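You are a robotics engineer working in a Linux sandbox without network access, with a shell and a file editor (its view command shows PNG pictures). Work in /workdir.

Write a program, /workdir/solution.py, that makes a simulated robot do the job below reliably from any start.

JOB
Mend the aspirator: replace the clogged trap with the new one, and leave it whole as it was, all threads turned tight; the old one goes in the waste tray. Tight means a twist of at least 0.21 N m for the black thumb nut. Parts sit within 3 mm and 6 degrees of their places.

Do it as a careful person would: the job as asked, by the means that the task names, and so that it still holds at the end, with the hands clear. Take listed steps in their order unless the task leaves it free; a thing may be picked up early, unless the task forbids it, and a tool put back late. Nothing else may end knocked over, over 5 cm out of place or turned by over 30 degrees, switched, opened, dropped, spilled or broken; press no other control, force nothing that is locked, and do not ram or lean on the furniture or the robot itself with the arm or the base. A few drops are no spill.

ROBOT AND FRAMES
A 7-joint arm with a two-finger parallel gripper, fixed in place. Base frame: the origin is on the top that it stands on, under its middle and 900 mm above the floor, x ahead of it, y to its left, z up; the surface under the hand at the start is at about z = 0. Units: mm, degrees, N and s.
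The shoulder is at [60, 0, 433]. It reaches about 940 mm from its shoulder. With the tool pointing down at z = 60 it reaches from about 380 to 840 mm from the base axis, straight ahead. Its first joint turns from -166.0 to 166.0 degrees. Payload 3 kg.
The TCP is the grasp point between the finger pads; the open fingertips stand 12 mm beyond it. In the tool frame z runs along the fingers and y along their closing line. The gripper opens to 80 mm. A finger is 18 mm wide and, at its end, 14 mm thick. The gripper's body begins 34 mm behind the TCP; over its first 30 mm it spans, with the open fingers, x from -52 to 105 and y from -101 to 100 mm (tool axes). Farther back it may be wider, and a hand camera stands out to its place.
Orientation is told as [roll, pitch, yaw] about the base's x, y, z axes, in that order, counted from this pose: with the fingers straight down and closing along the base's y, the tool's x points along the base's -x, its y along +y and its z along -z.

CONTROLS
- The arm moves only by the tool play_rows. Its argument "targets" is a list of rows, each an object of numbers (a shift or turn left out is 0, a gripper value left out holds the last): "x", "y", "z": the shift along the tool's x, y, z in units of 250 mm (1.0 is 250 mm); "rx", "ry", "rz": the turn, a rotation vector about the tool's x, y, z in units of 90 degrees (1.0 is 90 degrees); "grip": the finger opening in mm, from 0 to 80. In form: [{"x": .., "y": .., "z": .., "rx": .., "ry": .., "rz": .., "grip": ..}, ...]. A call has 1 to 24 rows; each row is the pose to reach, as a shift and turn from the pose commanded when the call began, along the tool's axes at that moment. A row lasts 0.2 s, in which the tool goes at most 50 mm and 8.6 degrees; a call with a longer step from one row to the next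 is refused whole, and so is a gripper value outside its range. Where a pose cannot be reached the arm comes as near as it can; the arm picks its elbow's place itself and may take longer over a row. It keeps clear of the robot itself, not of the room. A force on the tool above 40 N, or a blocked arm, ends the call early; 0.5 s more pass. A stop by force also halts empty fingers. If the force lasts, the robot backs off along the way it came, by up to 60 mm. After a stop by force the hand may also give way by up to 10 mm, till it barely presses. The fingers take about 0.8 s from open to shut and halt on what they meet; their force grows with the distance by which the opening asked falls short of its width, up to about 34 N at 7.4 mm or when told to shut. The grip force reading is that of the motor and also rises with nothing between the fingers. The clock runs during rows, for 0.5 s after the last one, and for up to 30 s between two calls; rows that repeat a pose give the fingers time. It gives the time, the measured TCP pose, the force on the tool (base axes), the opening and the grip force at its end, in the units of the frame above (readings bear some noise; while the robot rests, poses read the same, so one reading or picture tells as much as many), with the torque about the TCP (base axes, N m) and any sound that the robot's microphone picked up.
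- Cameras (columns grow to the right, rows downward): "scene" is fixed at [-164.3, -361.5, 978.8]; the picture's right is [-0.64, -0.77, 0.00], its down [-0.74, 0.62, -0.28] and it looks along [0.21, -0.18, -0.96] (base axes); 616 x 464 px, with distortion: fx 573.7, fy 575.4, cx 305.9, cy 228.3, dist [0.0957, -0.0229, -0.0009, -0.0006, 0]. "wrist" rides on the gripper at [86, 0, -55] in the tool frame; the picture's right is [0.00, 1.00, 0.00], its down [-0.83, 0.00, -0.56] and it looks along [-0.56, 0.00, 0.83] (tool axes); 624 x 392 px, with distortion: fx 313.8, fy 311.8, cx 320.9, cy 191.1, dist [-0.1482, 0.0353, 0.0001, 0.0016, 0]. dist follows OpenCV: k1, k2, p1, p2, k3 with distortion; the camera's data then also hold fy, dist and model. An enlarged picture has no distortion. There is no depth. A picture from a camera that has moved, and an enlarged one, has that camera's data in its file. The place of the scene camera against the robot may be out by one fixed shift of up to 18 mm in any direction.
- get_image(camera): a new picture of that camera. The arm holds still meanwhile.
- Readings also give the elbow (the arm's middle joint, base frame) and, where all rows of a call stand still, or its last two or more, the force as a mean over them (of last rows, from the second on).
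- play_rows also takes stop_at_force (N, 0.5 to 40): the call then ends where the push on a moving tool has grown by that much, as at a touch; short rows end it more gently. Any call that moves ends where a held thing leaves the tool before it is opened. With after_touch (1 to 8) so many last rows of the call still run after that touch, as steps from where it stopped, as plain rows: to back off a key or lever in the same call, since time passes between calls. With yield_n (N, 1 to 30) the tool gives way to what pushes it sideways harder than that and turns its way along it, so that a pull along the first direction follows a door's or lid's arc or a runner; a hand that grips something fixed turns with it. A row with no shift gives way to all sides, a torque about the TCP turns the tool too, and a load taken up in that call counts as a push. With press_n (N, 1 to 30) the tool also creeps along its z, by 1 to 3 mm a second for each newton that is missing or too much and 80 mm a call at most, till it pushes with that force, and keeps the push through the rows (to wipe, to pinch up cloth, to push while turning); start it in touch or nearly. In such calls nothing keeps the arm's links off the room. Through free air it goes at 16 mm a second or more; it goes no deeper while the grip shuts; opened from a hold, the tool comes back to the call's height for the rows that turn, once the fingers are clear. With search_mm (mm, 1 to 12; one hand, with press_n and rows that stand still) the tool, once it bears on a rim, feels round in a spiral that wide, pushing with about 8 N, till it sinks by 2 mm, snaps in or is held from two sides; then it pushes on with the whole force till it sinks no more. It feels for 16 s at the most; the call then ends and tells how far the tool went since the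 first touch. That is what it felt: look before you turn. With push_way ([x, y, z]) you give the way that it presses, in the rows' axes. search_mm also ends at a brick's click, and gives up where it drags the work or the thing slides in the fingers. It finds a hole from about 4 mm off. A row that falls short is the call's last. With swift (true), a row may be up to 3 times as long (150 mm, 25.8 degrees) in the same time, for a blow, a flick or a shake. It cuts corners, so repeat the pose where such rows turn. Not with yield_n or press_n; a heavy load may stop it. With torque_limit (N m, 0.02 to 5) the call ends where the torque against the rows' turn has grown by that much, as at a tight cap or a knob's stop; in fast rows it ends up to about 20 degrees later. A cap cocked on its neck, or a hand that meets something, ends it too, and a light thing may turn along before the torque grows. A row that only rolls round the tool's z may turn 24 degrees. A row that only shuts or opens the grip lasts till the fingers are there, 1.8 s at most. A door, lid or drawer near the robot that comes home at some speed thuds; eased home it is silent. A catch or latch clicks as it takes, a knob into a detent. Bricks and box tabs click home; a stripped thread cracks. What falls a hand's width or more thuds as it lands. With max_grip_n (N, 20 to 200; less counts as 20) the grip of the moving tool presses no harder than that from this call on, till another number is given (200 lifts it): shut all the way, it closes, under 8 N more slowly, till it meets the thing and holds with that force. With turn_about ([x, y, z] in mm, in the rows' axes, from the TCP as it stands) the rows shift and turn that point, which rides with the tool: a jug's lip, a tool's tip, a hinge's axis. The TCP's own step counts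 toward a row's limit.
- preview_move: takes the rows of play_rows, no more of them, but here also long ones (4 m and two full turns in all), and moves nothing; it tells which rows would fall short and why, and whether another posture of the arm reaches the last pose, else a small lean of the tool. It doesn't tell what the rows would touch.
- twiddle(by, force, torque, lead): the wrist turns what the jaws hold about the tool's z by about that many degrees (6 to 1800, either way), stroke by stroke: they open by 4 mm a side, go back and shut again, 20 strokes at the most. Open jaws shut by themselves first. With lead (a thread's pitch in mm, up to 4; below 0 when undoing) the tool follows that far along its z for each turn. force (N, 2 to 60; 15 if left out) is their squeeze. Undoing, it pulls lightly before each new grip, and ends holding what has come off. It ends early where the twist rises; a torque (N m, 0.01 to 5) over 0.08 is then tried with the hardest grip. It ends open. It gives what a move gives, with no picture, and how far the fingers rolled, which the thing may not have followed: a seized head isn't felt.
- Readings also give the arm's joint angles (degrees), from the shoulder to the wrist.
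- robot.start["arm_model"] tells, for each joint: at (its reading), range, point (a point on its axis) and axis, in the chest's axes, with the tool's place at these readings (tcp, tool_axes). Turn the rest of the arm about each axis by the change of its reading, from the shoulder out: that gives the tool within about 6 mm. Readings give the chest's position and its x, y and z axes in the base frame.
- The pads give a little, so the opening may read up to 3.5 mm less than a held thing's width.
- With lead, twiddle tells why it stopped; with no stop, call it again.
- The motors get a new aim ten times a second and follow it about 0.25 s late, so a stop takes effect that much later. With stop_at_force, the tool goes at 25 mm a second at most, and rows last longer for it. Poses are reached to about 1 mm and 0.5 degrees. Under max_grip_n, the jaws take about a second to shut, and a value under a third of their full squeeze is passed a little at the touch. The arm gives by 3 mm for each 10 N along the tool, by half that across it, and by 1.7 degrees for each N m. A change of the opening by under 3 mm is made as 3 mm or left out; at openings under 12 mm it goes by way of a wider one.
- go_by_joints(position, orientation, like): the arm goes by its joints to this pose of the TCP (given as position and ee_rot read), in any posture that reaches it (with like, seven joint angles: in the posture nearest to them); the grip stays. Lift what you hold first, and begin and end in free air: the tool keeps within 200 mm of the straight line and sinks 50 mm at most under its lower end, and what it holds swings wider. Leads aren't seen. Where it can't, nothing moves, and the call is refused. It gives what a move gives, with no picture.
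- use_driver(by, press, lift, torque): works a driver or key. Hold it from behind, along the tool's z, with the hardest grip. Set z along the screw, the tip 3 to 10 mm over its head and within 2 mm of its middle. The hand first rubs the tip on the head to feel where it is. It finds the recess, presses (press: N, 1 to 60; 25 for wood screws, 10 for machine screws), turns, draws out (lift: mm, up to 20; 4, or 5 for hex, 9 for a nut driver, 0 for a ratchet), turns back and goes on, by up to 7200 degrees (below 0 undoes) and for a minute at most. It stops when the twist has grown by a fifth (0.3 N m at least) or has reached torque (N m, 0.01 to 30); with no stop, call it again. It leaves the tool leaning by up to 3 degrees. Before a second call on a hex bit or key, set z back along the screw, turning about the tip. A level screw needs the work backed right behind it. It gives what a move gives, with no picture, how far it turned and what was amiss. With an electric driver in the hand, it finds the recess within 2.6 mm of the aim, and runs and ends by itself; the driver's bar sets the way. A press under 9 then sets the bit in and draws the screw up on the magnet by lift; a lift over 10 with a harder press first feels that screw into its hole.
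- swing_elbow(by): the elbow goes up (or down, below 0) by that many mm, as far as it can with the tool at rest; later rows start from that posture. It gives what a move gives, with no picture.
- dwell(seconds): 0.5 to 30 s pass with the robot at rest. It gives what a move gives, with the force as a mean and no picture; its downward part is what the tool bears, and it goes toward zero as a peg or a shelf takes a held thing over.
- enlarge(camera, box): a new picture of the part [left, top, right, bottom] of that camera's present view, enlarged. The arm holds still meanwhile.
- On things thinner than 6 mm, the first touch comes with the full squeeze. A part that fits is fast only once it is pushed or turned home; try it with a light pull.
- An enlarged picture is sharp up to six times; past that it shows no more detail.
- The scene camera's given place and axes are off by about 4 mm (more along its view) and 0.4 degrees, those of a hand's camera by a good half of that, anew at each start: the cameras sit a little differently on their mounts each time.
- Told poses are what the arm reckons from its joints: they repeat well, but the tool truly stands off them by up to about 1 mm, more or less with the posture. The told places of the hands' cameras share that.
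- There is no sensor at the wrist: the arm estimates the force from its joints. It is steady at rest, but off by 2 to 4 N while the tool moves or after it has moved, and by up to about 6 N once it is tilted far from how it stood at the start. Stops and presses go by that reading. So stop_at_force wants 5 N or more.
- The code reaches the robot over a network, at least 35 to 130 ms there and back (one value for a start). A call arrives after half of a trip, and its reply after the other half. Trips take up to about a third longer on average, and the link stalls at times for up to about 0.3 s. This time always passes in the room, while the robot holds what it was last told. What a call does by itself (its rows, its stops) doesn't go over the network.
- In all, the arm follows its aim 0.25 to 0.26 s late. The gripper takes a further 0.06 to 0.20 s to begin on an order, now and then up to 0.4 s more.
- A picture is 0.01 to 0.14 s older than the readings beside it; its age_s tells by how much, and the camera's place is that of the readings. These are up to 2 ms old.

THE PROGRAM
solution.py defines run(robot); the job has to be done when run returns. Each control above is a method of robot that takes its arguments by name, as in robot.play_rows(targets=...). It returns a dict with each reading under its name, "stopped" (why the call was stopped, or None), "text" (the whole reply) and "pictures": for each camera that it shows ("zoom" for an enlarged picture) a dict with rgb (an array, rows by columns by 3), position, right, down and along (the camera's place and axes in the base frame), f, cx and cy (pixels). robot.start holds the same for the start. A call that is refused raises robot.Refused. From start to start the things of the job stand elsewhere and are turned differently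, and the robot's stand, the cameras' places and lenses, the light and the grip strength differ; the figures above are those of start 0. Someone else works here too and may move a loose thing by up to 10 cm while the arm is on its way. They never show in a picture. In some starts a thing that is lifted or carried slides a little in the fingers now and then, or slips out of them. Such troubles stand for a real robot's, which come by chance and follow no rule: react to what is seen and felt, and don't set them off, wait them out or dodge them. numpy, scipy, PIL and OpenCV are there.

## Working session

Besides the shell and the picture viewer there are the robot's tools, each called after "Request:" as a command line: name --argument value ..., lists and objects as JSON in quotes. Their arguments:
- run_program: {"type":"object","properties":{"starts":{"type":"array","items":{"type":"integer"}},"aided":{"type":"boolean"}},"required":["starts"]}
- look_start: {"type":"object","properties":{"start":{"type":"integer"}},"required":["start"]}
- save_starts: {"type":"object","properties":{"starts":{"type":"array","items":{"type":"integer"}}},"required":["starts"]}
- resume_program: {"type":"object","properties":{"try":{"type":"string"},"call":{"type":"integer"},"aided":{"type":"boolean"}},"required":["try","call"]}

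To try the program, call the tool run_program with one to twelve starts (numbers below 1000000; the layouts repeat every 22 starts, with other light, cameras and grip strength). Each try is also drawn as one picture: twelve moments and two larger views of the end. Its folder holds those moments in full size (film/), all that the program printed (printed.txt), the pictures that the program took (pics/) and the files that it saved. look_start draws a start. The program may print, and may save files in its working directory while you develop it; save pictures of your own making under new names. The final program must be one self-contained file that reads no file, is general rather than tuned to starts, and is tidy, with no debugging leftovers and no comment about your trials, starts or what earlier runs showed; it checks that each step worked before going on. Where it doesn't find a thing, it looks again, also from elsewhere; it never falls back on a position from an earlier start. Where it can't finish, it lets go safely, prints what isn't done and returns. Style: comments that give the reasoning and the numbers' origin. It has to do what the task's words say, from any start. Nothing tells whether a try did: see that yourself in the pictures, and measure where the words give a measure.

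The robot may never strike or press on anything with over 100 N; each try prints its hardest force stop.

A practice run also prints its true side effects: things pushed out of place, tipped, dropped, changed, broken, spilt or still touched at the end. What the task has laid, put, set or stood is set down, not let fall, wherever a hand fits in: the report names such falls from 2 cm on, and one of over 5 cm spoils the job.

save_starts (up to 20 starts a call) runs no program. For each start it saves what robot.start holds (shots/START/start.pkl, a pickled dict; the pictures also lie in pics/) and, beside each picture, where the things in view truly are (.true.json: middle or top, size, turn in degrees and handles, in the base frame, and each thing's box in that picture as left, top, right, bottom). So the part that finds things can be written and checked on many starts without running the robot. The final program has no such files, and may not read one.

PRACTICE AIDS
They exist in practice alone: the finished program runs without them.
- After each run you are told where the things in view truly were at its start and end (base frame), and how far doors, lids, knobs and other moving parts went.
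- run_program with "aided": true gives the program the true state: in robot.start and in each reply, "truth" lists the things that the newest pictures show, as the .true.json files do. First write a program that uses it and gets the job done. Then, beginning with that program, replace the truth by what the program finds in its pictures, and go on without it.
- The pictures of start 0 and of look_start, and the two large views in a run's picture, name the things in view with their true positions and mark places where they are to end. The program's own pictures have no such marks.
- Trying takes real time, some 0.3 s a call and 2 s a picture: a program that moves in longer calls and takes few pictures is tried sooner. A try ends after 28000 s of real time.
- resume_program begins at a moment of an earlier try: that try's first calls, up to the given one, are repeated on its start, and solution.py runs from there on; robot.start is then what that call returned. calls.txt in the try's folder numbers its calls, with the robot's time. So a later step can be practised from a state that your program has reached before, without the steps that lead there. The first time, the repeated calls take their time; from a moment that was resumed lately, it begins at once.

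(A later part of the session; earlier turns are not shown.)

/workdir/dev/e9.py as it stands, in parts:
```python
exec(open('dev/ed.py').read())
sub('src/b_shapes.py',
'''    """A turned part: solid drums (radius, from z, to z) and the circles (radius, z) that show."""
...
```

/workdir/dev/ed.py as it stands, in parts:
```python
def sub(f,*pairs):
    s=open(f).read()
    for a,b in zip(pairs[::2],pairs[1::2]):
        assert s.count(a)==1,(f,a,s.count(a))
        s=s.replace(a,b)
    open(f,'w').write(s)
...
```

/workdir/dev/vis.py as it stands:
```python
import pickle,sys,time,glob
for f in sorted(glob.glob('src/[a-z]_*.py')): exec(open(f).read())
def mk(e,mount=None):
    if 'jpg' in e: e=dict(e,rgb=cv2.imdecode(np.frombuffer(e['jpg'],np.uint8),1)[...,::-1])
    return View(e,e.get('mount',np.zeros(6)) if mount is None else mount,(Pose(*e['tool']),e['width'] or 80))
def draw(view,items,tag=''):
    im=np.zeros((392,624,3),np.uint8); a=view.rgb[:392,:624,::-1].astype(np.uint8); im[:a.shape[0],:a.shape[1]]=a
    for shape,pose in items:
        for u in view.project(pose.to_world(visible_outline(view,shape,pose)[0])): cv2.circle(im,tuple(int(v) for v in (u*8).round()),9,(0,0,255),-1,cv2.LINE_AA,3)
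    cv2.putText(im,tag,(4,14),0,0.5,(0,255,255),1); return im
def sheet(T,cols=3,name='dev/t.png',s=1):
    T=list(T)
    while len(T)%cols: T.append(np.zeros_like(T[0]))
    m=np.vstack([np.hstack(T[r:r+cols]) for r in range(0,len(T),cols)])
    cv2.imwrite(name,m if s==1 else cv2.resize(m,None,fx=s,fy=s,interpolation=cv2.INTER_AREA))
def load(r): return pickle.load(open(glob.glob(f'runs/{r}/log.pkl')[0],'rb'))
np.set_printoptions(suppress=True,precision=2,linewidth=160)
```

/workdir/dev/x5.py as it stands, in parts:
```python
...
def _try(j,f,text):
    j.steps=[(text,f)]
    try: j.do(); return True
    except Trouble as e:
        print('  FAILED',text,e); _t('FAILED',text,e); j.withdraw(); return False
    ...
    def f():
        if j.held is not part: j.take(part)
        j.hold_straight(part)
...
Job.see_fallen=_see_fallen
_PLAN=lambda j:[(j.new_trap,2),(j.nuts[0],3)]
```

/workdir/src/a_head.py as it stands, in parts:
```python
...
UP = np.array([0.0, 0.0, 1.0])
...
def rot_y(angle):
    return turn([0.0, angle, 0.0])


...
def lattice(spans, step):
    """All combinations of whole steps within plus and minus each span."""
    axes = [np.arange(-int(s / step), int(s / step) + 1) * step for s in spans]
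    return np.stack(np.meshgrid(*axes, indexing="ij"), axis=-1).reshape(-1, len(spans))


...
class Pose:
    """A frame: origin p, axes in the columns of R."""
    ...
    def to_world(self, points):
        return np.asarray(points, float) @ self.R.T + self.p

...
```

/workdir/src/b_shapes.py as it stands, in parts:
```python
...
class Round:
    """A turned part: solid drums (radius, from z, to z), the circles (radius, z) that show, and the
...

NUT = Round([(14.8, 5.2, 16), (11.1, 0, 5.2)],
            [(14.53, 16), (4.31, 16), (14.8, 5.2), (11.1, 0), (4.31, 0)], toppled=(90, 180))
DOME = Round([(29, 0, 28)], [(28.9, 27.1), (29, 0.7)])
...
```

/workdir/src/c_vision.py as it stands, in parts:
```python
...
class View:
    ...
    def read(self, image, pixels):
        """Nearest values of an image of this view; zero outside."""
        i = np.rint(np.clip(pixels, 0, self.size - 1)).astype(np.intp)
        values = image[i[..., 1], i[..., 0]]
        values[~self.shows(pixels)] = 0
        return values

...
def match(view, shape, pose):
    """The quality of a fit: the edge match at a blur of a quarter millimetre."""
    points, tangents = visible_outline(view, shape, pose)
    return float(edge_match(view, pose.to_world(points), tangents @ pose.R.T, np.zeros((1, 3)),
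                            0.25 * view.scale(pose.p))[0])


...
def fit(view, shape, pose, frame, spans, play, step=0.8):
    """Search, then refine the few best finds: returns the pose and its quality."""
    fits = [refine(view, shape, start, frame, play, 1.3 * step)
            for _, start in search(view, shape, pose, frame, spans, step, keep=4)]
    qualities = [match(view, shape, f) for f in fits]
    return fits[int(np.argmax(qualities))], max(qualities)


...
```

View /workdir/dev/t.png

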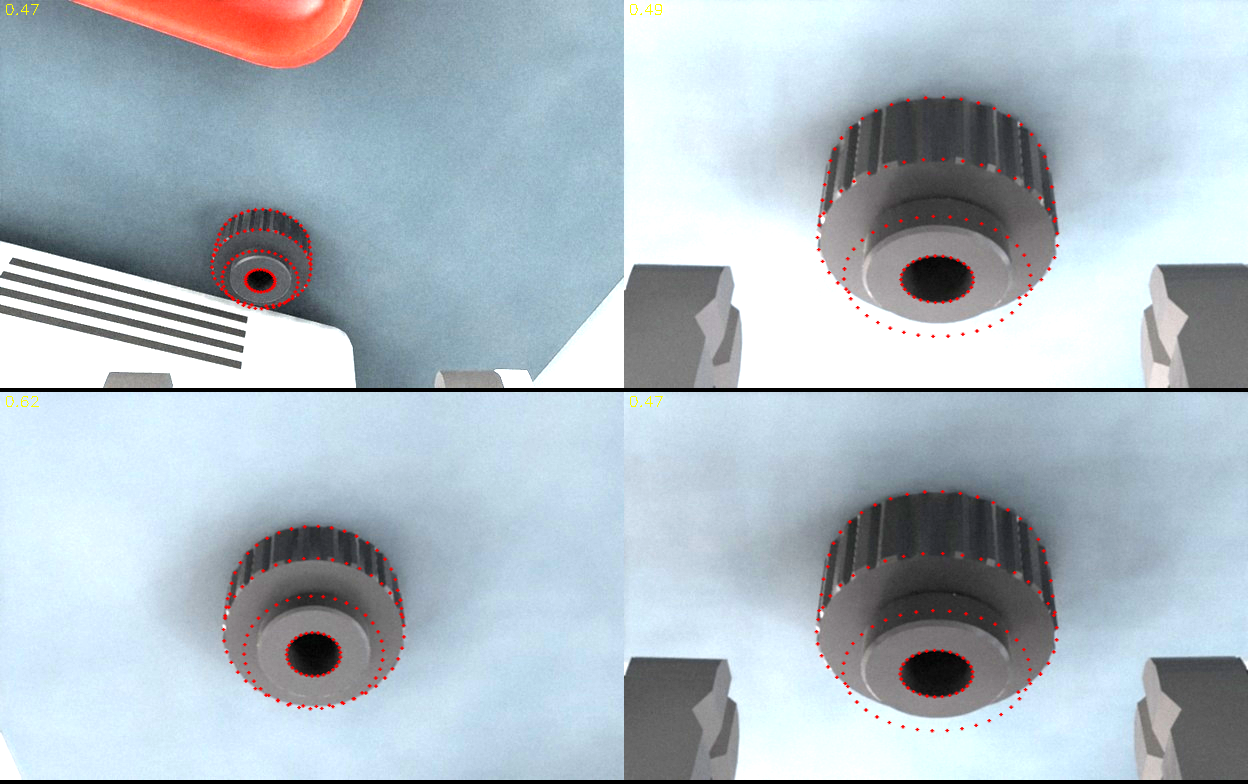

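```bash
cd /workdir && cat > dev/q3.py <<'E'
exec(open('dev/vis.py').read())
L20=load('024_start20'); V=[]
for e,xy in [(load('026_start11')[68],(109,-19))]+[(L20[i],(-164,-70)) for i in (83,84,85,86)]:
    v=mk(e); b=Pose(*e['board']); g=Pose(b.to_world([*xy,24]),rot_y(180)); p,q=fit(v,NUT,g,Pose(g.p),[5,5,0,0,0,0],[3,3,0.3,0,0,0]); V.append((v,p))
def sc(r,z): return np.mean([match(v,Round([(14.3,5.6,14),(14.3,14,16),(8.6,0.6,5.6)],[(r,z)]),p) for v,p in V])
for r0,z0 in ((8.8,0.4),(9,5),(14.6,5.2)):
    R=sorted([(round(sc(r0+a,z0+c),2),round(r0+a,1),round(z0+c,1)) for a,c in lattice([0.81,0.81],0.2)])[-3:]; print(R)
N2=Round([(14.8,5.2,16),(9,0,5.2)],[(14.53,16),(4.31,16),(14.8,5.2),(9,0.4),(4.31,0)])
for v,p in V: print([round(fit(v,N2,g,Pose(g.p),[5,5,0,0,0,0],[3,3,0.3,0,0,0])[1],2) for g in (Pose(p.p-16*UP),p)],end=' ')
print()
# normal pictures: old model against new, upright against inverted
for r in ('025_start67','025_start72','025_start77','025_start70'):
    o=[]
    for e in load(r):
        if e['fits'][0][0]=='NUT' and (e['tag'].endswith('/see') or 'measure' in e['tag']):
            v=mk(e); f=e['fits'][0]; p=Pose(f[1],f[2]); g=Pose(p.p+16*UP,rot_y(180))
            o.append('%.2f>%.2f/%.2f'%(f[3],match(v,N2,p),fit(v,N2,g,Pose(g.p),[5,5,0,0,0,0],[3,3,0.3,0,0,0])[1]))
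    print(*o)
E
python3 dev/q3.py
```

```text
[(np.float64(0.7), np.float64(9.0), np.float64(0.2)), (np.float64(0.71), np.float64(9.2), np.float64(0.2)), (np.float64(0.71), np.float64(9.2), np.float64(0.4))]
[(np.float64(0.41), np.float64(8.6), np.float64(5.6)), (np.float64(0.41), np.float64(8.8), np.float64(5.6)), (np.float64(0.43), np.float64(8.6), np.float64(5.8))]
[(np.float64(0.61), np.float64(14.4), np.float64(4.6)), (np.float64(0.62), np.float64(14.4), np.float64(4.4)), (np.float64(0.62), np.float64(14.4), np.float64(4.8))]
[0.37, 0.63] [0.52, 0.71] [0.42, 0.73] [0.54, 0.71] [0.41, 0.72] 
0.74>0.80/0.26 0.79>0.84/0.30 0.80>0.84/0.26 0.80>0.84/0.27 0.75>0.77/0.41 0.75>0.79/0.37 0.74>0.79/0.30 0.67>0.75/0.30 0.80>0.82/0.38 0.80>0.83/0.39 0.76>0.80/0.30 0.73>0.76/0.28
0.74>0.77/0.25 0.75>0.79/0.26 0.72>0.82/0.27 0.70>0.78/0.24 0.73>0.76/0.40 0.78>0.81/0.37 0.70>0.78/0.27 0.73>0.80/0.23 0.69>0.74/0.40 0.73>0.77/0.37 0.68>0.80/0.25 0.66>0.82/0.28
0.82>0.89/0.26 0.83>0.89/0.28 0.82>0.83/0.25 0.84>0.87/0.26 0.82>0.84/0.39 0.79>0.83/0.36 0.82>0.84/0.26 0.81>0.85/0.25 0.80>0.83/0.38 0.79>0.83/0.37 0.84>0.88/0.27 0.82>0.85/0.29
0.74>0.77/0.24 0.75>0.78/0.29 0.69>0.71/0.27 0.80>0.84/0.28 0.63>0.65/0.31 0.64>0.69/0.38 0.75>0.80/0.28 0.75>0.81/0.28 0.73>0.76/0.34 0.76>0.80/0.33 0.77>0.84/0.30 0.66>0.73/0.27
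```

```bash
cd /workdir && python3 - <<'E'
exec(open('dev/ed.py').read())
sub('src/b_shapes.py','(11.1, 0, 5.2)]','(9, 0, 5.2)]','(11.1, 0), (4.31, 0)','(9.1, 0.4), (4.31, 0)')
sub('dev/x5.py',"[(j.new_trap,2),(j.nuts[0],3)]","[(j.nuts[0],2),(j.nuts[1],2),(j.new_trap,2)]",
"    j.steps=[(text,f)]\n","    j.steps=[(text,f)]\n")
open('dev/x5.py','a').write('''
import builtins as _bi
_last=[None]
def print(*a,**k):
    if not k:
        a=tuple(str(x).replace('Trying again to ','') for x in a)
        if a==_last[0]: return
        _last[0]=a
    _bi.print(*a,**k)
''')
E
dev/build.sh dev/hook.py dev/x5.py
```

```text
1618 solution.py
```

Request:
run_program --starts '[1,3,6,10,11,15]' --aided true

```text
start 1: the program ran to its end; ended at 981 s after 707 calls; force stops 0; side effects: suction trap on the floor; suction nut on the floor; picture: runs/027_start1/film.png
truly, at the start (base frame, mm): new trap middle [691.0, 254.0, 40.0], turned 174.0 degrees; blue baffle middle [488.0, 255.0, 107.0], turned -144.0 degrees; clear dome middle [488.0, 255.0, 117.0], turned -144.0 degrees; clamp bar middle [488.0, 255.0, 136.0], turned -144.0 degrees; black thumb nut middle [531.0, 287.0, 149.0], turned -144.0 degrees; black thumb nut middle [444.0, 224.0, 149.0], turned -144.0 degrees; suction waste top [334.0, 83.0, 12.0], turned -144.0 degrees
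truly, at the end (base frame, mm): new trap middle [377.0, 437.0, -868.0], turned 15.0 degrees; blue baffle middle [487.0, 255.0, 107.0], turned -144.0 degrees; clear dome middle [487.0, 255.0, 117.0], turned -144.0 degrees; clamp bar middle [487.0, 255.0, 136.0], turned -145.0 degrees; black thumb nut middle [416.0, 223.0, 62.0], turned -140.0 degrees; suction waste top [334.0, 83.0, 12.0], turned -144.0 degrees; waste tray middle [334.0, 83.0, 22.0], turned -144.0 degrees; aspirator middle [492.0, 249.0, 81.0], turned -144.0 degrees; aspirator board middle [487.0, 255.0, 4.0], turned -144.0 degrees; leaflet middle [618.0, -15.0, 133.0], turned -152.0 degrees
DROP thumb nut ([-127.0, -15.0, 16.0], 0)
  OK 44 s ([-127.0, -15.0, 36.0], 0)
DROP thumb nut
  FAILED get the thumb nut is not to be seen
DROP thumb nut ([-83.0, -30.0, 62.0], 0)
  OK 96 s ([-151.0, -40.0, 36.0], 0)
DROP thumb nut ([77.0, -15.0, 62.0], 0)
  FAILED get the thumb nut is not to be seen
DROP new trap ([-264.0, -107.0, 30.0], 90)
get: the new trap has moved
  OK 202 s ([207.0, -95.0, 59.0], 1)
DROP new trap ([-17.0, -211.0, -868.0], 0)
  FAILED get the new trap is not to be seen
sim 981.2 real 1933 cpu 150

start 3: the program ran to its end; ended at 658 s after 460 calls; force stops 0; side effects: suction nut on the floor; picture: runs/027_start3/film.png
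truly, at the start (base frame, mm): new trap middle [556.0, 544.0, 40.0], turned 143.0 degrees; blue baffle middle [355.0, 376.0, 107.0], turned -124.0 degrees; clear dome middle [355.0, 376.0, 117.0], turned -124.0 degrees; clamp bar middle [355.0, 376.0, 136.0], turned -124.0 degrees; black thumb nut middle [385.0, 421.0, 149.0], turned -124.0 degrees; black thumb nut middle [325.0, 331.0, 149.0], turned -124.0 degrees; suction waste top [270.0, 162.0, 12.0], turned -124.0 degrees; leaflet middle [596.0, 222.0, 133.0], turned -116.0 degrees; aspirator middle [361.0, 372.0, 81.0], turned -124.0 degrees; aspirator board middle [355.0, 376.0, 4.0], turned -124.0 degrees; waste tray middle [270.0, 162.0, 22.0], turned -124.0 degrees
truly, at the end (base frame, mm): new trap middle [132.0, 251.0, 30.0], turned 118.0 degrees; blue baffle middle [355.0, 376.0, 107.0], turned -124.0 degrees; clear dome middle [355.0, 376.0, 117.0], turned -124.0 degrees; clamp bar middle [355.0, 376.0, 136.0], turned -124.0 degrees; black thumb nut middle [325.0, 265.0, 16.0], turned -78.0 degrees; suction waste top [270.0, 161.0, 12.0], turned -123.0 degrees; aspirator middle [361.0, 372.0, 81.0], turned -124.0 degrees; aspirator board middle [355.0, 376.0, 4.0], turned -124.0 degrees; leaflet middle [596.0, 222.0, 133.0], turned -116.0 degrees; rumpled scrub top middle [805.0, 653.0, 44.0], its own corners (two of the hem, then the upper outer ends) [[759.0, 571.0, 3.0], [795.0, 673.0, 2.0], [867.0, 515.0, 12.0], [717.0, 630.0, 1.0]], the middle of its top edge [893.0, 727.0, 5.0], 12% lying open
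DROP thumb nut ([-122.0, 21.0, 16.0], 0)
  OK 36 s ([-122.0, 21.0, 36.0], 0)
DROP thumb nut ([110.0, 38.0, 16.0], 180)
get: the fingers met something
get: something is in the way
  FAILED get it went wrong eight times
DROP thumb nut ([-134.0, -32.0, 16.0], 0) ([109.0, 38.0, 16.0], 180)
  OK 45 s ([-134.0, -32.0, 36.0], 0)
DROP thumb nut ([109.0, 38.0, 16.0], 180) ([148.0, -35.0, -892.0], 0)
  FAILED get the thumb nut is not to be seen
DROP new trap ([229.0, -114.0, 30.0], 90)
  FAILED get the new trap is not to be seen
sim 657.5 real 1448 cpu 81

start 6: the program ran to its end; ended at 1478 s after 878 calls; force stops 0; side effects: none; picture: runs/027_start6/film.png
truly, at the start (base frame, mm): new trap middle [261.0, -333.0, 40.0], turned -102.0 degrees; blue baffle middle [160.0, -492.0, 107.0], turned -80.0 degrees; clear dome middle [160.0, -492.0, 117.0], turned -80.0 degrees; clamp bar middle [161.0, -492.0, 136.0], turned -80.0 degrees; black thumb nut middle [151.0, -439.0, 149.0], turned -80.0 degrees; black thumb nut middle [170.0, -545.0, 149.0], turned -80.0 degrees; suction waste top [250.0, -704.0, 12.0], turned -80.0 degrees; aspirator middle [168.0, -491.0, 81.0], turned -80.0 degrees; aspirator board middle [161.0, -492.0, 4.0], turned -80.0 degrees
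truly, at the end (base frame, mm): new trap middle [-13.0, -223.0, 24.0], turned -66.0 degrees; blue baffle middle [161.0, -492.0, 107.0], turned -80.0 degrees; clear dome middle [161.0, -492.0, 117.0], turned -80.0 degrees; clamp bar middle [161.0, -492.0, 136.0], turned -80.0 degrees; black thumb nut middle [55.0, -716.0, 11.0], turned 38.0 degrees; black thumb nut middle [72.0, -335.0, 16.0], turned 121.0 degrees; suction waste top [259.0, -710.0, 12.0], turned -79.0 degrees; waste tray middle [259.0, -710.0, 22.0], turned -79.0 degrees; aspirator middle [168.0, -491.0, 81.0], turned -80.0 degrees; aspirator board middle [161.0, -492.0, 4.0], turned -80.0 degrees; leaflet middle [487.0, -458.0, 133.0], turned -72.0 degrees
DROP thumb nut ([147.0, 9.0, 16.0], 180)
get: the fingers met something
get: the thumb nut sits askew in the fingers
  FAILED get the thumb nut is not to be seen
DROP thumb nut ([120.0, 11.0, 16.0], 0) ([202.0, -143.0, 11.0], 37)
  OK 32 s ([119.0, 13.0, 36.0], 0) ([202.0, -143.0, 11.0], 37)
DROP thumb nut ([131.0, -4.0, 16.0], 0) ([202.0, -143.0, 11.0], 37)
  OK 30 s ([131.0, -4.0, 36.0], 0) ([202.0, -143.0, 11.0], 37)
DROP new trap ([-295.0, -123.0, 24.0], 125)
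  FAILED get the new trap is not to be seen
sim 1477.5 real 2861 cpu 289

start 10: the program ran to its end; ended at 906 s after 577 calls; force stops 0; side effects: suction trap is still touched; picture: runs/027_start10/film.png
truly, at the start (base frame, mm): new trap middle [168.0, -306.0, 40.0], turned -172.0 degrees; blue baffle middle [114.0, -499.0, 107.0], turned -86.0 degrees; clear dome middle [114.0, -499.0, 117.0], turned -86.0 degrees; clamp bar middle [114.0, -499.0, 136.0], turned -86.0 degrees; black thumb nut middle [110.0, -445.0, 149.0], turned -86.0 degrees; black thumb nut middle [118.0, -553.0, 149.0], turned -86.0 degrees; suction waste top [179.0, -720.0, 12.0], turned -86.0 degrees; leaflet middle [436.0, -491.0, 133.0], turned -92.0 degrees; aspirator middle [121.0, -498.0, 81.0], turned -86.0 degrees; aspirator board middle [114.0, -499.0, 4.0], turned -86.0 degrees
truly, at the end (base frame, mm): new trap middle [62.0, -411.0, 222.0], turned 41.0 degrees; blue baffle middle [114.0, -499.0, 107.0], turned -86.0 degrees; clear dome middle [114.0, -499.0, 117.0], turned -86.0 degrees; clamp bar middle [114.0, -499.0, 136.0], turned -86.0 degrees; black thumb nut middle [47.0, -675.0, 16.0], turned 161.0 degrees; black thumb nut middle [99.0, -544.0, 62.0], turned 1.0 degrees; suction waste top [179.0, -724.0, 12.0], turned -84.0 degrees; aspirator middle [121.0, -499.0, 81.0], turned -86.0 degrees; aspirator board middle [114.0, -499.0, 4.0], turned -86.0 degrees; waste tray middle [179.0, -724.0, 22.0], turned -84.0 degrees; leaflet middle [436.0, -491.0, 133.0], turned -92.0 degrees
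DROP thumb nut ([56.0, -54.0, 62.0], 180)
get: something is in the way
  FAILED get it went wrong eight times
DROP thumb nut ([44.0, -18.0, 62.0], 0) ([57.0, -55.0, 62.0], 180)
get: the thumb nut has moved
  OK 222 s ([141.0, -80.0, 37.0], 0) ([44.0, -18.0, 62.0], 0)
DROP thumb nut ([-166.0, -32.0, 16.0], 0) ([44.0, -18.0, 62.0], 0)
  OK 32 s ([-166.0, -32.0, 36.0], 0) ([44.0, -18.0, 62.0], 0)
DROP new trap ([126.0, -89.0, 30.0], 90)
  OK 93 s ([-139.0, -69.0, 59.0], 0)
DROP new trap ([135.0, 11.0, 30.0], 90)
get: the arm fell short
  FAILED get it went wrong eight times
While withdrawing: the arm fell short
sim 906.1 real 1886 cpu 111

start 11: the program ran to its end; ended at 704 s after 474 calls; force stops 0; side effects: suction trap on the floor; picture: runs/027_start11/film.png
truly, at the start (base frame, mm): new trap middle [260.0, -719.0, 40.0], turned -85.0 degrees; blue baffle middle [197.0, -470.0, 107.0], turned 122.0 degrees; clear dome middle [197.0, -470.0, 117.0], turned 122.0 degrees; clamp bar middle [197.0, -470.0, 136.0], turned 122.0 degrees; black thumb nut middle [226.0, -516.0, 149.0], turned 122.0 degrees; black thumb nut middle [168.0, -425.0, 149.0], turned 122.0 degrees; suction waste top [35.0, -307.0, 12.0], turned 122.0 degrees
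truly, at the end (base frame, mm): new trap middle [531.0, 215.0, -868.0], turned -121.0 degrees; blue baffle middle [197.0, -471.0, 107.0], turned 122.0 degrees; clear dome middle [197.0, -471.0, 117.0], turned 122.0 degrees; clamp bar middle [197.0, -471.0, 136.0], turned 122.0 degrees; black thumb nut middle [110.0, -99.0, 8.0], turned 30.0 degrees; black thumb nut middle [147.0, -397.0, 62.0], turned -160.0 degrees; suction waste top [35.0, -307.0, 12.0], turned 122.0 degrees; waste tray middle [35.0, -307.0, 22.0], turned 122.0 degrees; aspirator middle [191.0, -475.0, 81.0], turned 122.0 degrees; aspirator board middle [197.0, -471.0, 4.0], turned 122.0 degrees; leaflet middle [-28.0, -671.0, 133.0], turned 114.0 degrees
DROP thumb nut ([361.0, -125.0, 8.0], 0)
  FAILED get the thumb nut is not to be seen
DROP thumb nut ([-128.0, -7.0, 16.0], 180) ([361.0, -125.0, 8.0], 0)
  OK 173 s ([-210.0, -54.0, 36.0], 0) ([-211.0, -53.0, 36.0], 0) ([361.0, -125.0, 8.0], 0)
DROP thumb nut ([361.0, -125.0, 8.0], 0) ([89.0, 3.0, 62.0], 0)
  FAILED get the thumb nut is not to be seen
DROP new trap ([403.0, -648.0, -868.0], 0)
  FAILED get the new trap is not to be seen
sim 703.6 real 1504 cpu 108

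start 15: the program ran to its end; ended at 749 s after 590 calls; force stops 0; side effects: suction trap on the floor; picture: runs/027_start15/film.png
truly, at the start (base frame, mm): new trap middle [241.0, -233.0, 40.0], turned -59.0 degrees; blue baffle middle [187.0, -486.0, 107.0], turned -77.0 degrees; clear dome middle [187.0, -486.0, 117.0], turned -77.0 degrees; clamp bar middle [187.0, -486.0, 136.0], turned -77.0 degrees; black thumb nut middle [174.0, -434.0, 149.0], turned -77.0 degrees; black thumb nut middle [199.0, -539.0, 149.0], turned -77.0 degrees; suction waste top [287.0, -694.0, 12.0], turned -77.0 degrees; aspirator middle [194.0, -485.0, 81.0], turned -77.0 degrees; aspirator board middle [187.0, -486.0, 4.0], turned -77.0 degrees; waste tray middle [287.0, -694.0, 22.0], turned -77.0 degrees; leaflet middle [471.0, -481.0, 133.0], turned -77.0 degrees
truly, at the end (base frame, mm): blue baffle middle [187.0, -486.0, 107.0], turned -77.0 degrees; clear dome middle [187.0, -486.0, 117.0], turned -77.0 degrees; clamp bar middle [187.0, -486.0, 136.0], turned -77.0 degrees; black thumb nut middle [63.0, -105.0, 14.0], turned -29.0 degrees; black thumb nut middle [372.0, -558.0, 8.0], turned 44.0 degrees; suction waste top [287.0, -694.0, 12.0], turned -77.0 degrees; waste tray middle [287.0, -694.0, 22.0], turned -77.0 degrees; aspirator middle [194.0, -485.0, 81.0], turned -77.0 degrees; aspirator board middle [187.0, -486.0, 4.0], turned -77.0 degrees; leaflet middle [471.0, -481.0, 133.0], turned -77.0 degrees
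DROP thumb nut ([133.0, -13.0, 16.0], 0)
  OK 30 s ([134.0, -13.0, 36.0], 0)
DROP thumb nut ([-399.0, -33.0, 14.0], 90)
  FAILED get the thumb nut is not to be seen
DROP thumb nut ([-399.0, -33.0, 14.0], 90) ([-70.0, -54.0, 68.0], 90)
  OK 92 s ([-399.0, -33.0, 14.0], 90) ([152.0, -58.0, 36.0], 0)
DROP thumb nut ([-399.0, -33.0, 14.0], 90) ([113.0, 164.0, 8.0], 180)
  FAILED get the thumb nut is not to be seen
DROP new trap ([-137.0, 11.0, 40.0], 0)
  OK 48 s ([-137.0, 10.0, 60.0], 0)
DROP new trap ([-126.0, -2600.0, -878.0], 90) ([-130.0, -2568.0, -878.0], 90)
  FAILED get the new trap is not to be seen
sim 748.6 real 1619 cpu 114
```

```bash
cd /workdir; f(){ sed 's/_get\/_try\///;s/f\///;s/take\/locate\///' | cut -c1-${1:-150}; }
echo "== 1 nut on base"; awk '/DROP thumb nut.*\[77/{n=1} /FAILED/{n=0} n' runs/027_start1/trace.txt | grep -E "scan NUT|fallen [0-9]" | awk '!s[$2]++' | f 100 | head -12
echo "== 11 nut on base"; awk '/DROP thumb nut.*\[89/{n=1} /FAILED/{n=0} n' runs/027_start11/trace.txt | grep -E "scan NUT|fallen [0-9]" | awk '!s[$2]++' | f 100 | head -8
echo "== 3 in the way"; grep "stopped in" runs/027_start3/trace.txt | grep -v set_down | head -3 | f 130
echo "== 10 in the way"; grep "stopped in" runs/027_start10/trace.txt | grep -v set_down | head -2 | f 130
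echo "== 10 short"; grep -m2 -B3 "short by" runs/027_start10/trace.txt | f 230
echo "== 6 flips"; awk '/DROP thumb nut/{n++} n==1' runs/027_start6/trace.txt | grep -E "fallen [0-9]|close_on|let_go/grip|set_down/measure_hold|take/move.*stopped" | awk '!s[$1$2]++' | head -24 | f 150
```

```text
== 1 nut on base
  fallen 92 thumb nut q 0.00 [33.6, -5.2, 155.7] tilt 90 truth ['([77.0, -15.0, 62.0], 0)']
  fit 93 search_for/scan NUT q 0.80 board [77.17, -16.46, 54.0] d [1.17, 0.54, 0.0] tilt 0.0 hand [-
  fit 94 search_for/scan NUT q 0.23 board [32.46, 107.69, 8.0] d [-1.54, -0.31, 0.0] tilt 0.0 hand [
  fallen 95 thumb nut q 0.25 [32.4, 107.4, 22.7] tilt 90 truth ['([77.0, -15.0, 62.0], 0)']
  fit 96 search_for/scan NUT q 0.26 board [-58.45, 107.84, 8.0] d [-0.45, -0.16, 0.0] tilt 0.0 hand 
  fallen 97 thumb nut q 0.24 [-59.6, 108.7, 16.0] tilt 0 truth ['([77.0, -15.0, 62.0], 0)']
  fit 98 search_for/scan NUT q 0.24 board [63.96, 107.86, 8.0] d [-0.04, -0.14, 0.0] tilt 0.0 hand [
  fallen 99 thumb nut q 0.06 [-417.1, 210.2, 14.7] tilt 90 truth ['([77.0, -15.0, 62.0], 0)']
  fit 100 search_for/scan NUT q 0.25 board [127.8, 33.36, 8.0] d [2.8, -0.64, 0.0] tilt 0.0 hand [-1
  fallen 101 thumb nut q 0.00 [-23.3, -23.9, 68.7] tilt 90 truth ['([77.0, -15.0, 62.0], 0)']
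  fit 102 search_for/scan NUT q 0.20 board [181.97, 244.48, 0.0] d [3.48, -1.82, 0.0] tilt 0.0 hand 
  fallen 103 thumb nut q 0.09 [212.4, 246.8, 8.1] tilt 0 truth ['([77.0, -15.0, 62.0], 0)']
== 11 nut on base
  fallen 80 thumb nut q 0.00 [31.7, 4.9, 155.6] tilt 90 truth ['([361.0, -125.0, 8.0], 0)', '([89.0,
  fit 81 search_for/scan NUT q 0.83 board [89.25, 1.94, 54.0] d [1.25, 0.94, 0.0] tilt 0.0 hand [-21
  fit 82 search_for/scan NUT q 0.21 board [-59.67, 107.78, 8.0] d [1.33, -0.22, 0.0] tilt 0.0 hand [
  fallen 83 thumb nut q 0.14 [338.6, 99.9, 14.7] tilt 90 truth ['([361.0, -125.0, 8.0], 0)', '([89.0
  fit 84 search_for/scan NUT q 0.27 board [-81.65, 42.99, 54.0] d [-2.65, -1.01, 0.0] tilt 0.0 hand 
  fallen 85 thumb nut q 0.09 [-78.8, 37.7, 62.0] tilt 0 truth ['([361.0, -125.0, 8.0], 0)', '([89.0,
  fit 86 search_for/scan NUT q 0.20 board [-287.55, 107.2, 8.0] d [1.45, 2.2, 0.0] tilt 0.0 hand [-1
  fallen 87 thumb nut q 0.21 [-270.3, 242.3, 14.6] tilt 90 truth ['([361.0, -125.0, 8.0], 0)', '([89
== 3 in the way
257.2 take/move [110.5, 37.9, 38.9] [-0.5, -4.1, 69.7] F [-0.9, -2.6, 2.6] T 0.08 w 46.1 q [18, 148] 33  stopped in row 3: the for
269.7 take/go/travel/move [107.9, 38.5, 67.6] [-0.2, -2.0, 70.4] F [-0.5, -1.3, -0.9] T 0.03 w 46.1 q [8, 149] 45  stopped in row 
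278.0 go/travel/move [107.2, 37.8, 112.7] [-0.4, 1.3, 70.3] F [-0.7, -1.1, 1.0] T 0.01 w 46.1 q [-13, 153] 67  stopped in row 5: t
== 10 in the way
167.3 go/travel/move [107.8, -29.0, 105.0] [-0.2, -8.2, 85.3] F [-2.2, -0.5, 2.1] T 0.19 w 45.9 q [14, 104] -101  stopped in row 5
175.6 go/travel/move [107.5, -29.3, 105.0] [-0.3, -7.9, 85.3] F [-2.3, -2.0, 1.4] T -0.07 w 45.9 q [14, 104] -101  stopped in row 
== 10 short
889.4 hold_straight/park/go/travel/raise_elbow [-139.7, -91.7, 241.5] [0.4, -25.0, -176.3] F [-1.9, -1.1, 1.4] T 0.04 w 12.0 q [53, 161] -143   
890.3 hold_straight/park/go/travel/raise_elbow [-139.7, -91.7, 241.5] [0.4, -25.0, -176.3] F [-2.0, -1.1, 1.3] T 0.04 w 12.0 q [53, 161] -143   
891.0 hold_straight/park/go/travel/move [-140.0, -92.8, 240.2] [-0.2, -24.8, -176.1] F [-1.1, -2.4, 2.3] T -0.05 w 12.0 q [53, 161] -144   
892.5 hold_straight/park/set_down/go/travel/move [-140.4, -92.9, 223.0] [-0.1, -24.8, -176.1] F [-2.2, -0.8, 0.6] T 0.04 w 12.0 q [73, 161] -163 ['row 2 (row 2: joint 1, 7 at its end (1 is at the shoulder); short by 18.0 mm and 0.
893.2 back_ofrise/move [-140.2, -93.1, 240.4] [-0.2, -24.8, -176.1] F [0.0, -2.3, -0.9] T -0.33 w 12.0 q [63, 162] -152   
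894.2 back_ofunwind/move [-104.3, -67.4, 241.0] [-0.1, -24.8, -176.1] F [-0.4, -1.2, 0.1] T 0.11 w 12.0 q [77, 154] -163 ['row 2 (row 2: joint 1, 7 at its end (1 is at the shoulder); short by 23.0 mm and 0.0 degrees)']  
== 6 flips
  fallen 26 thumb nut q 0.75 [147.4, 8.8, 16.0] tilt 180 truth ['([147.0, 9.0, 16.0], 180)']
182.1 take/move [147.2, 8.8, 37.2] [0.1, 20.1, -40.0] F [-1.3, 1.1, 0.7] T -0.04 w 45.9 q [-3, 78] -72  stopped in row 4: the force on the tool change
  fallen 28 thumb nut q 0.61 [147.3, 8.7, 15.9] tilt 180 truth ['([147.0, 9.0, 16.0], 180)']
203.8 take/move [147.3, 8.2, 34.4] [-0.3, 19.8, -40.2] F [-1.6, 0.4, 2.3] T -0.03 w 45.9 q [-3, 78] -72  stopped in row 5: the force on the tool chang
  fallen 30 thumb nut q 0.57 [147.3, 8.6, 15.9] tilt 180 truth ['([147.0, 9.0, 16.0], 180)']
223.4 take/move [147.9, 7.6, 31.1] [-0.2, 20.0, -40.4] F [-0.7, 2.6, 0.4] T 0.03 w 45.9 q [-3, 78] -72  stopped in row 5: the force on the tool change
  fallen 32 thumb nut q 0.58 [147.2, 8.5, 15.9] tilt 180 truth ['([147.0, 9.0, 16.0], 180)']
244.9 take/close_on/grip [146.9, 8.4, 24.2] [-0.2, 20.0, -39.9] F [-0.4, 1.1, 0.0] T -0.09 w 27.7 q [-3, 77] -72   
  fit 37 hold_straight/park/set_down/measure_hold NUT q 0.69 board [189.68, -110.55, 58.63] d [0.0, 0.2, -0.06] tilt 135.1 hand [-0.4, 0.22, 0.37]
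273.6 hold_straight/park/set_down/let_go/grip [189.7, -110.4, 28.9] [0.0, -24.9, -9.9] F [-1.6, 1.4, 2.1] T -0.06 w 45.9 q [18, 82] -106   
  fallen 38 thumb nut q 0.74 [195.1, -96.9, 15.7] tilt 180 truth ['([195.0, -97.0, 16.0], 180)']
309.2 hold_straight/take/close_on/grip [195.8, -96.9, 24.6] [0.0, 40.0, -9.8] F [-1.7, 0.1, 2.6] T -0.17 w 27.1 q [-13, 54] -70   
  fit 43 hold_straight/park/set_down/measure_hold NUT q 0.67 board [190.41, -110.17, 55.95] d [-0.0, 0.03, 0.21] tilt 115.0 hand [-0.36, 0.09, 0.77]
337.9 hold_straight/park/set_down/let_go/grip [190.3, -110.5, 31.6] [0.0, -25.0, -10.0] F [0.0, 1.8, 3.2] T 0.04 w 45.9 q [17, 82] -106   
  fallen 44 thumb nut q 0.74 [198.7, -88.2, 15.9] tilt 180 truth ['([198.0, -89.0, 16.0], 180)']
371.6 hold_straight/take/close_on/grip [198.8, -88.5, 25.1] [0.0, 40.0, 0.0] F [-0.8, 3.0, 1.4] T 0.18 w 28.1 q [-14, 63] -68   
  fit 49 hold_straight/park/set_down/measure_hold NUT q 0.67 board [209.86, -109.71, 55.58] d [0.0, 0.5, 0.57] tilt 115.2 hand [-0.95, 0.16, 1.24]
400.3 hold_straight/park/set_down/let_go/grip [210.2, -111.3, 28.4] [-0.1, -24.8, 10.2] F [-0.5, 3.1, 2.5] T -0.09 w 45.9 q [15, 64] -102   
  fallen 50 thumb nut q 0.75 [208.6, -86.2, 15.9] tilt 180 truth ['([209.0, -87.0, 16.0], 180)']
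428.8 hold_straight/take/close_on/grip [208.5, -86.2, 24.8] [-0.2, 40.1, 9.8] F [-1.6, 2.1, 3.8] T 0.01 w 27.1 q [-17, 68] -66   
  fit 55 hold_straight/park/set_down/measure_hold NUT q 0.62 board [210.03, -109.42, 55.74] d [0.0, 0.26, 0.92] tilt 115.0 hand [-0.57, 0.09, 1.76]
457.6 hold_straight/park/set_down/let_go/grip [210.1, -111.4, 28.2] [0.1, -24.9, 0.2] F [-1.7, 2.0, 3.0] T -0.07 w 45.9 q [15, 70] -103   
  fallen 56 thumb nut q 0.72 [214.3, -88.3, 15.8] tilt 180 truth ['([214.0, -89.0, 16.0], 180)']
486.2 hold_straight/take/close_on/grip [214.2, -88.5, 24.7] [-0.1, 40.0, 9.8] F [0.3, 0.9, 1.3] T -0.04 w 28.1 q [-18, 66] -66   
```

```bash
cd /workdir; f(){ sed 's/_get\/_try\/f\///;s/take\/locate\///' | cut -c1-${1:-150}; }
awk '/DROP new trap/{n=1} n' runs/027_start3/trace.txt | grep -E "scan TRAP|fallen [0-9]" | awk '!s[$2]++' | f 85 | head -7
echo; awk '/DROP thumb/{n++} n==1' runs/027_start11/trace.txt | grep -E "scan NUT|fallen [0-9]" | grep -E "q 0\.[4-9]" | awk '!s[$2]++' | f 85 | head -4
echo; awk '/DROP thumb/{n++} n==2||n==4' runs/027_start15/trace.txt | grep -E "scan NUT|fallen [0-9]" | grep -E "q 0\.[4-9]"| awk '!s[$2]++' | f 85 | head -6
```

```text
  fallen 85 new trap q 0.00 [91.9, -30.8, 29.8] tilt 90 truth ['([229.0, -114.0, 30.0
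  fit 86 search_for/scan TRAP q 0.17 board [222.21, -98.43, 8.0] d [0.21, 0.57, 0.0] 
  fallen 87 new trap q 0.00 [227.9, -91.2, 29.8] tilt 90 truth ['([229.0, -114.0, 30.
  fit 88 search_for/scan TRAP q 0.20 board [208.13, -104.48, 8.0] d [-1.87, -2.48, 0.
  fallen 89 new trap q 0.65 [228.2, -114.2, 29.7] tilt 90 truth ['([229.0, -114.0, 30
  fit 90 search_for/scan TRAP q 0.13 board [-36.28, -79.34, 8.0] d [-2.28, -1.34, 0.0
  fit 91 search_for/scan TRAP q 0.04 board [-242.73, -52.72, 8.0] d [-2.73, 4.28, 0.0

  fallen 30 thumb nut q 0.42 [63.8, 42.9, 68.6] tilt 90 truth ['([361.0, -125.0, 8.0]
  fit 33 search_for/scan NUT q 0.83 board [358.49, -124.02, 0.0] d [-1.45, -1.52, 0.0
  fallen 35 thumb nut q 0.40 [16.4, 37.1, 62.0] tilt 0 truth ['([361.0, -125.0, 8.0],
  fallen 37 thumb nut q 0.43 [76.8, 78.3, 22.7] tilt 90 truth ['([361.0, -125.0, 8.0]

  fit 31 search_for/scan NUT q 0.46 board [-402.0, -31.96, 0.0] d [-1.18, 1.26, 0.0] 
  fallen 32 thumb nut q 0.77 [-399.4, -32.7, 14.6] tilt 90 truth ['([-399.0, -33.0, 1
  fallen 36 thumb nut q 0.44 [74.3, 70.7, 22.7] tilt 90 truth ['([-399.0, -33.0, 14.0
  fit 41 search_for/scan NUT q 0.41 board [159.05, -1.69, 8.0] d [1.05, 1.31, 0.0] ti
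  fit 43 search_for/scan NUT q 0.40 board [111.3, 255.38, 0.0] d [-1.32, 3.02, 0.0] t
  fallen 44 thumb nut q 0.51 [100.8, 271.5, 14.6] tilt 90 truth ['([-399.0, -33.0, 14
```

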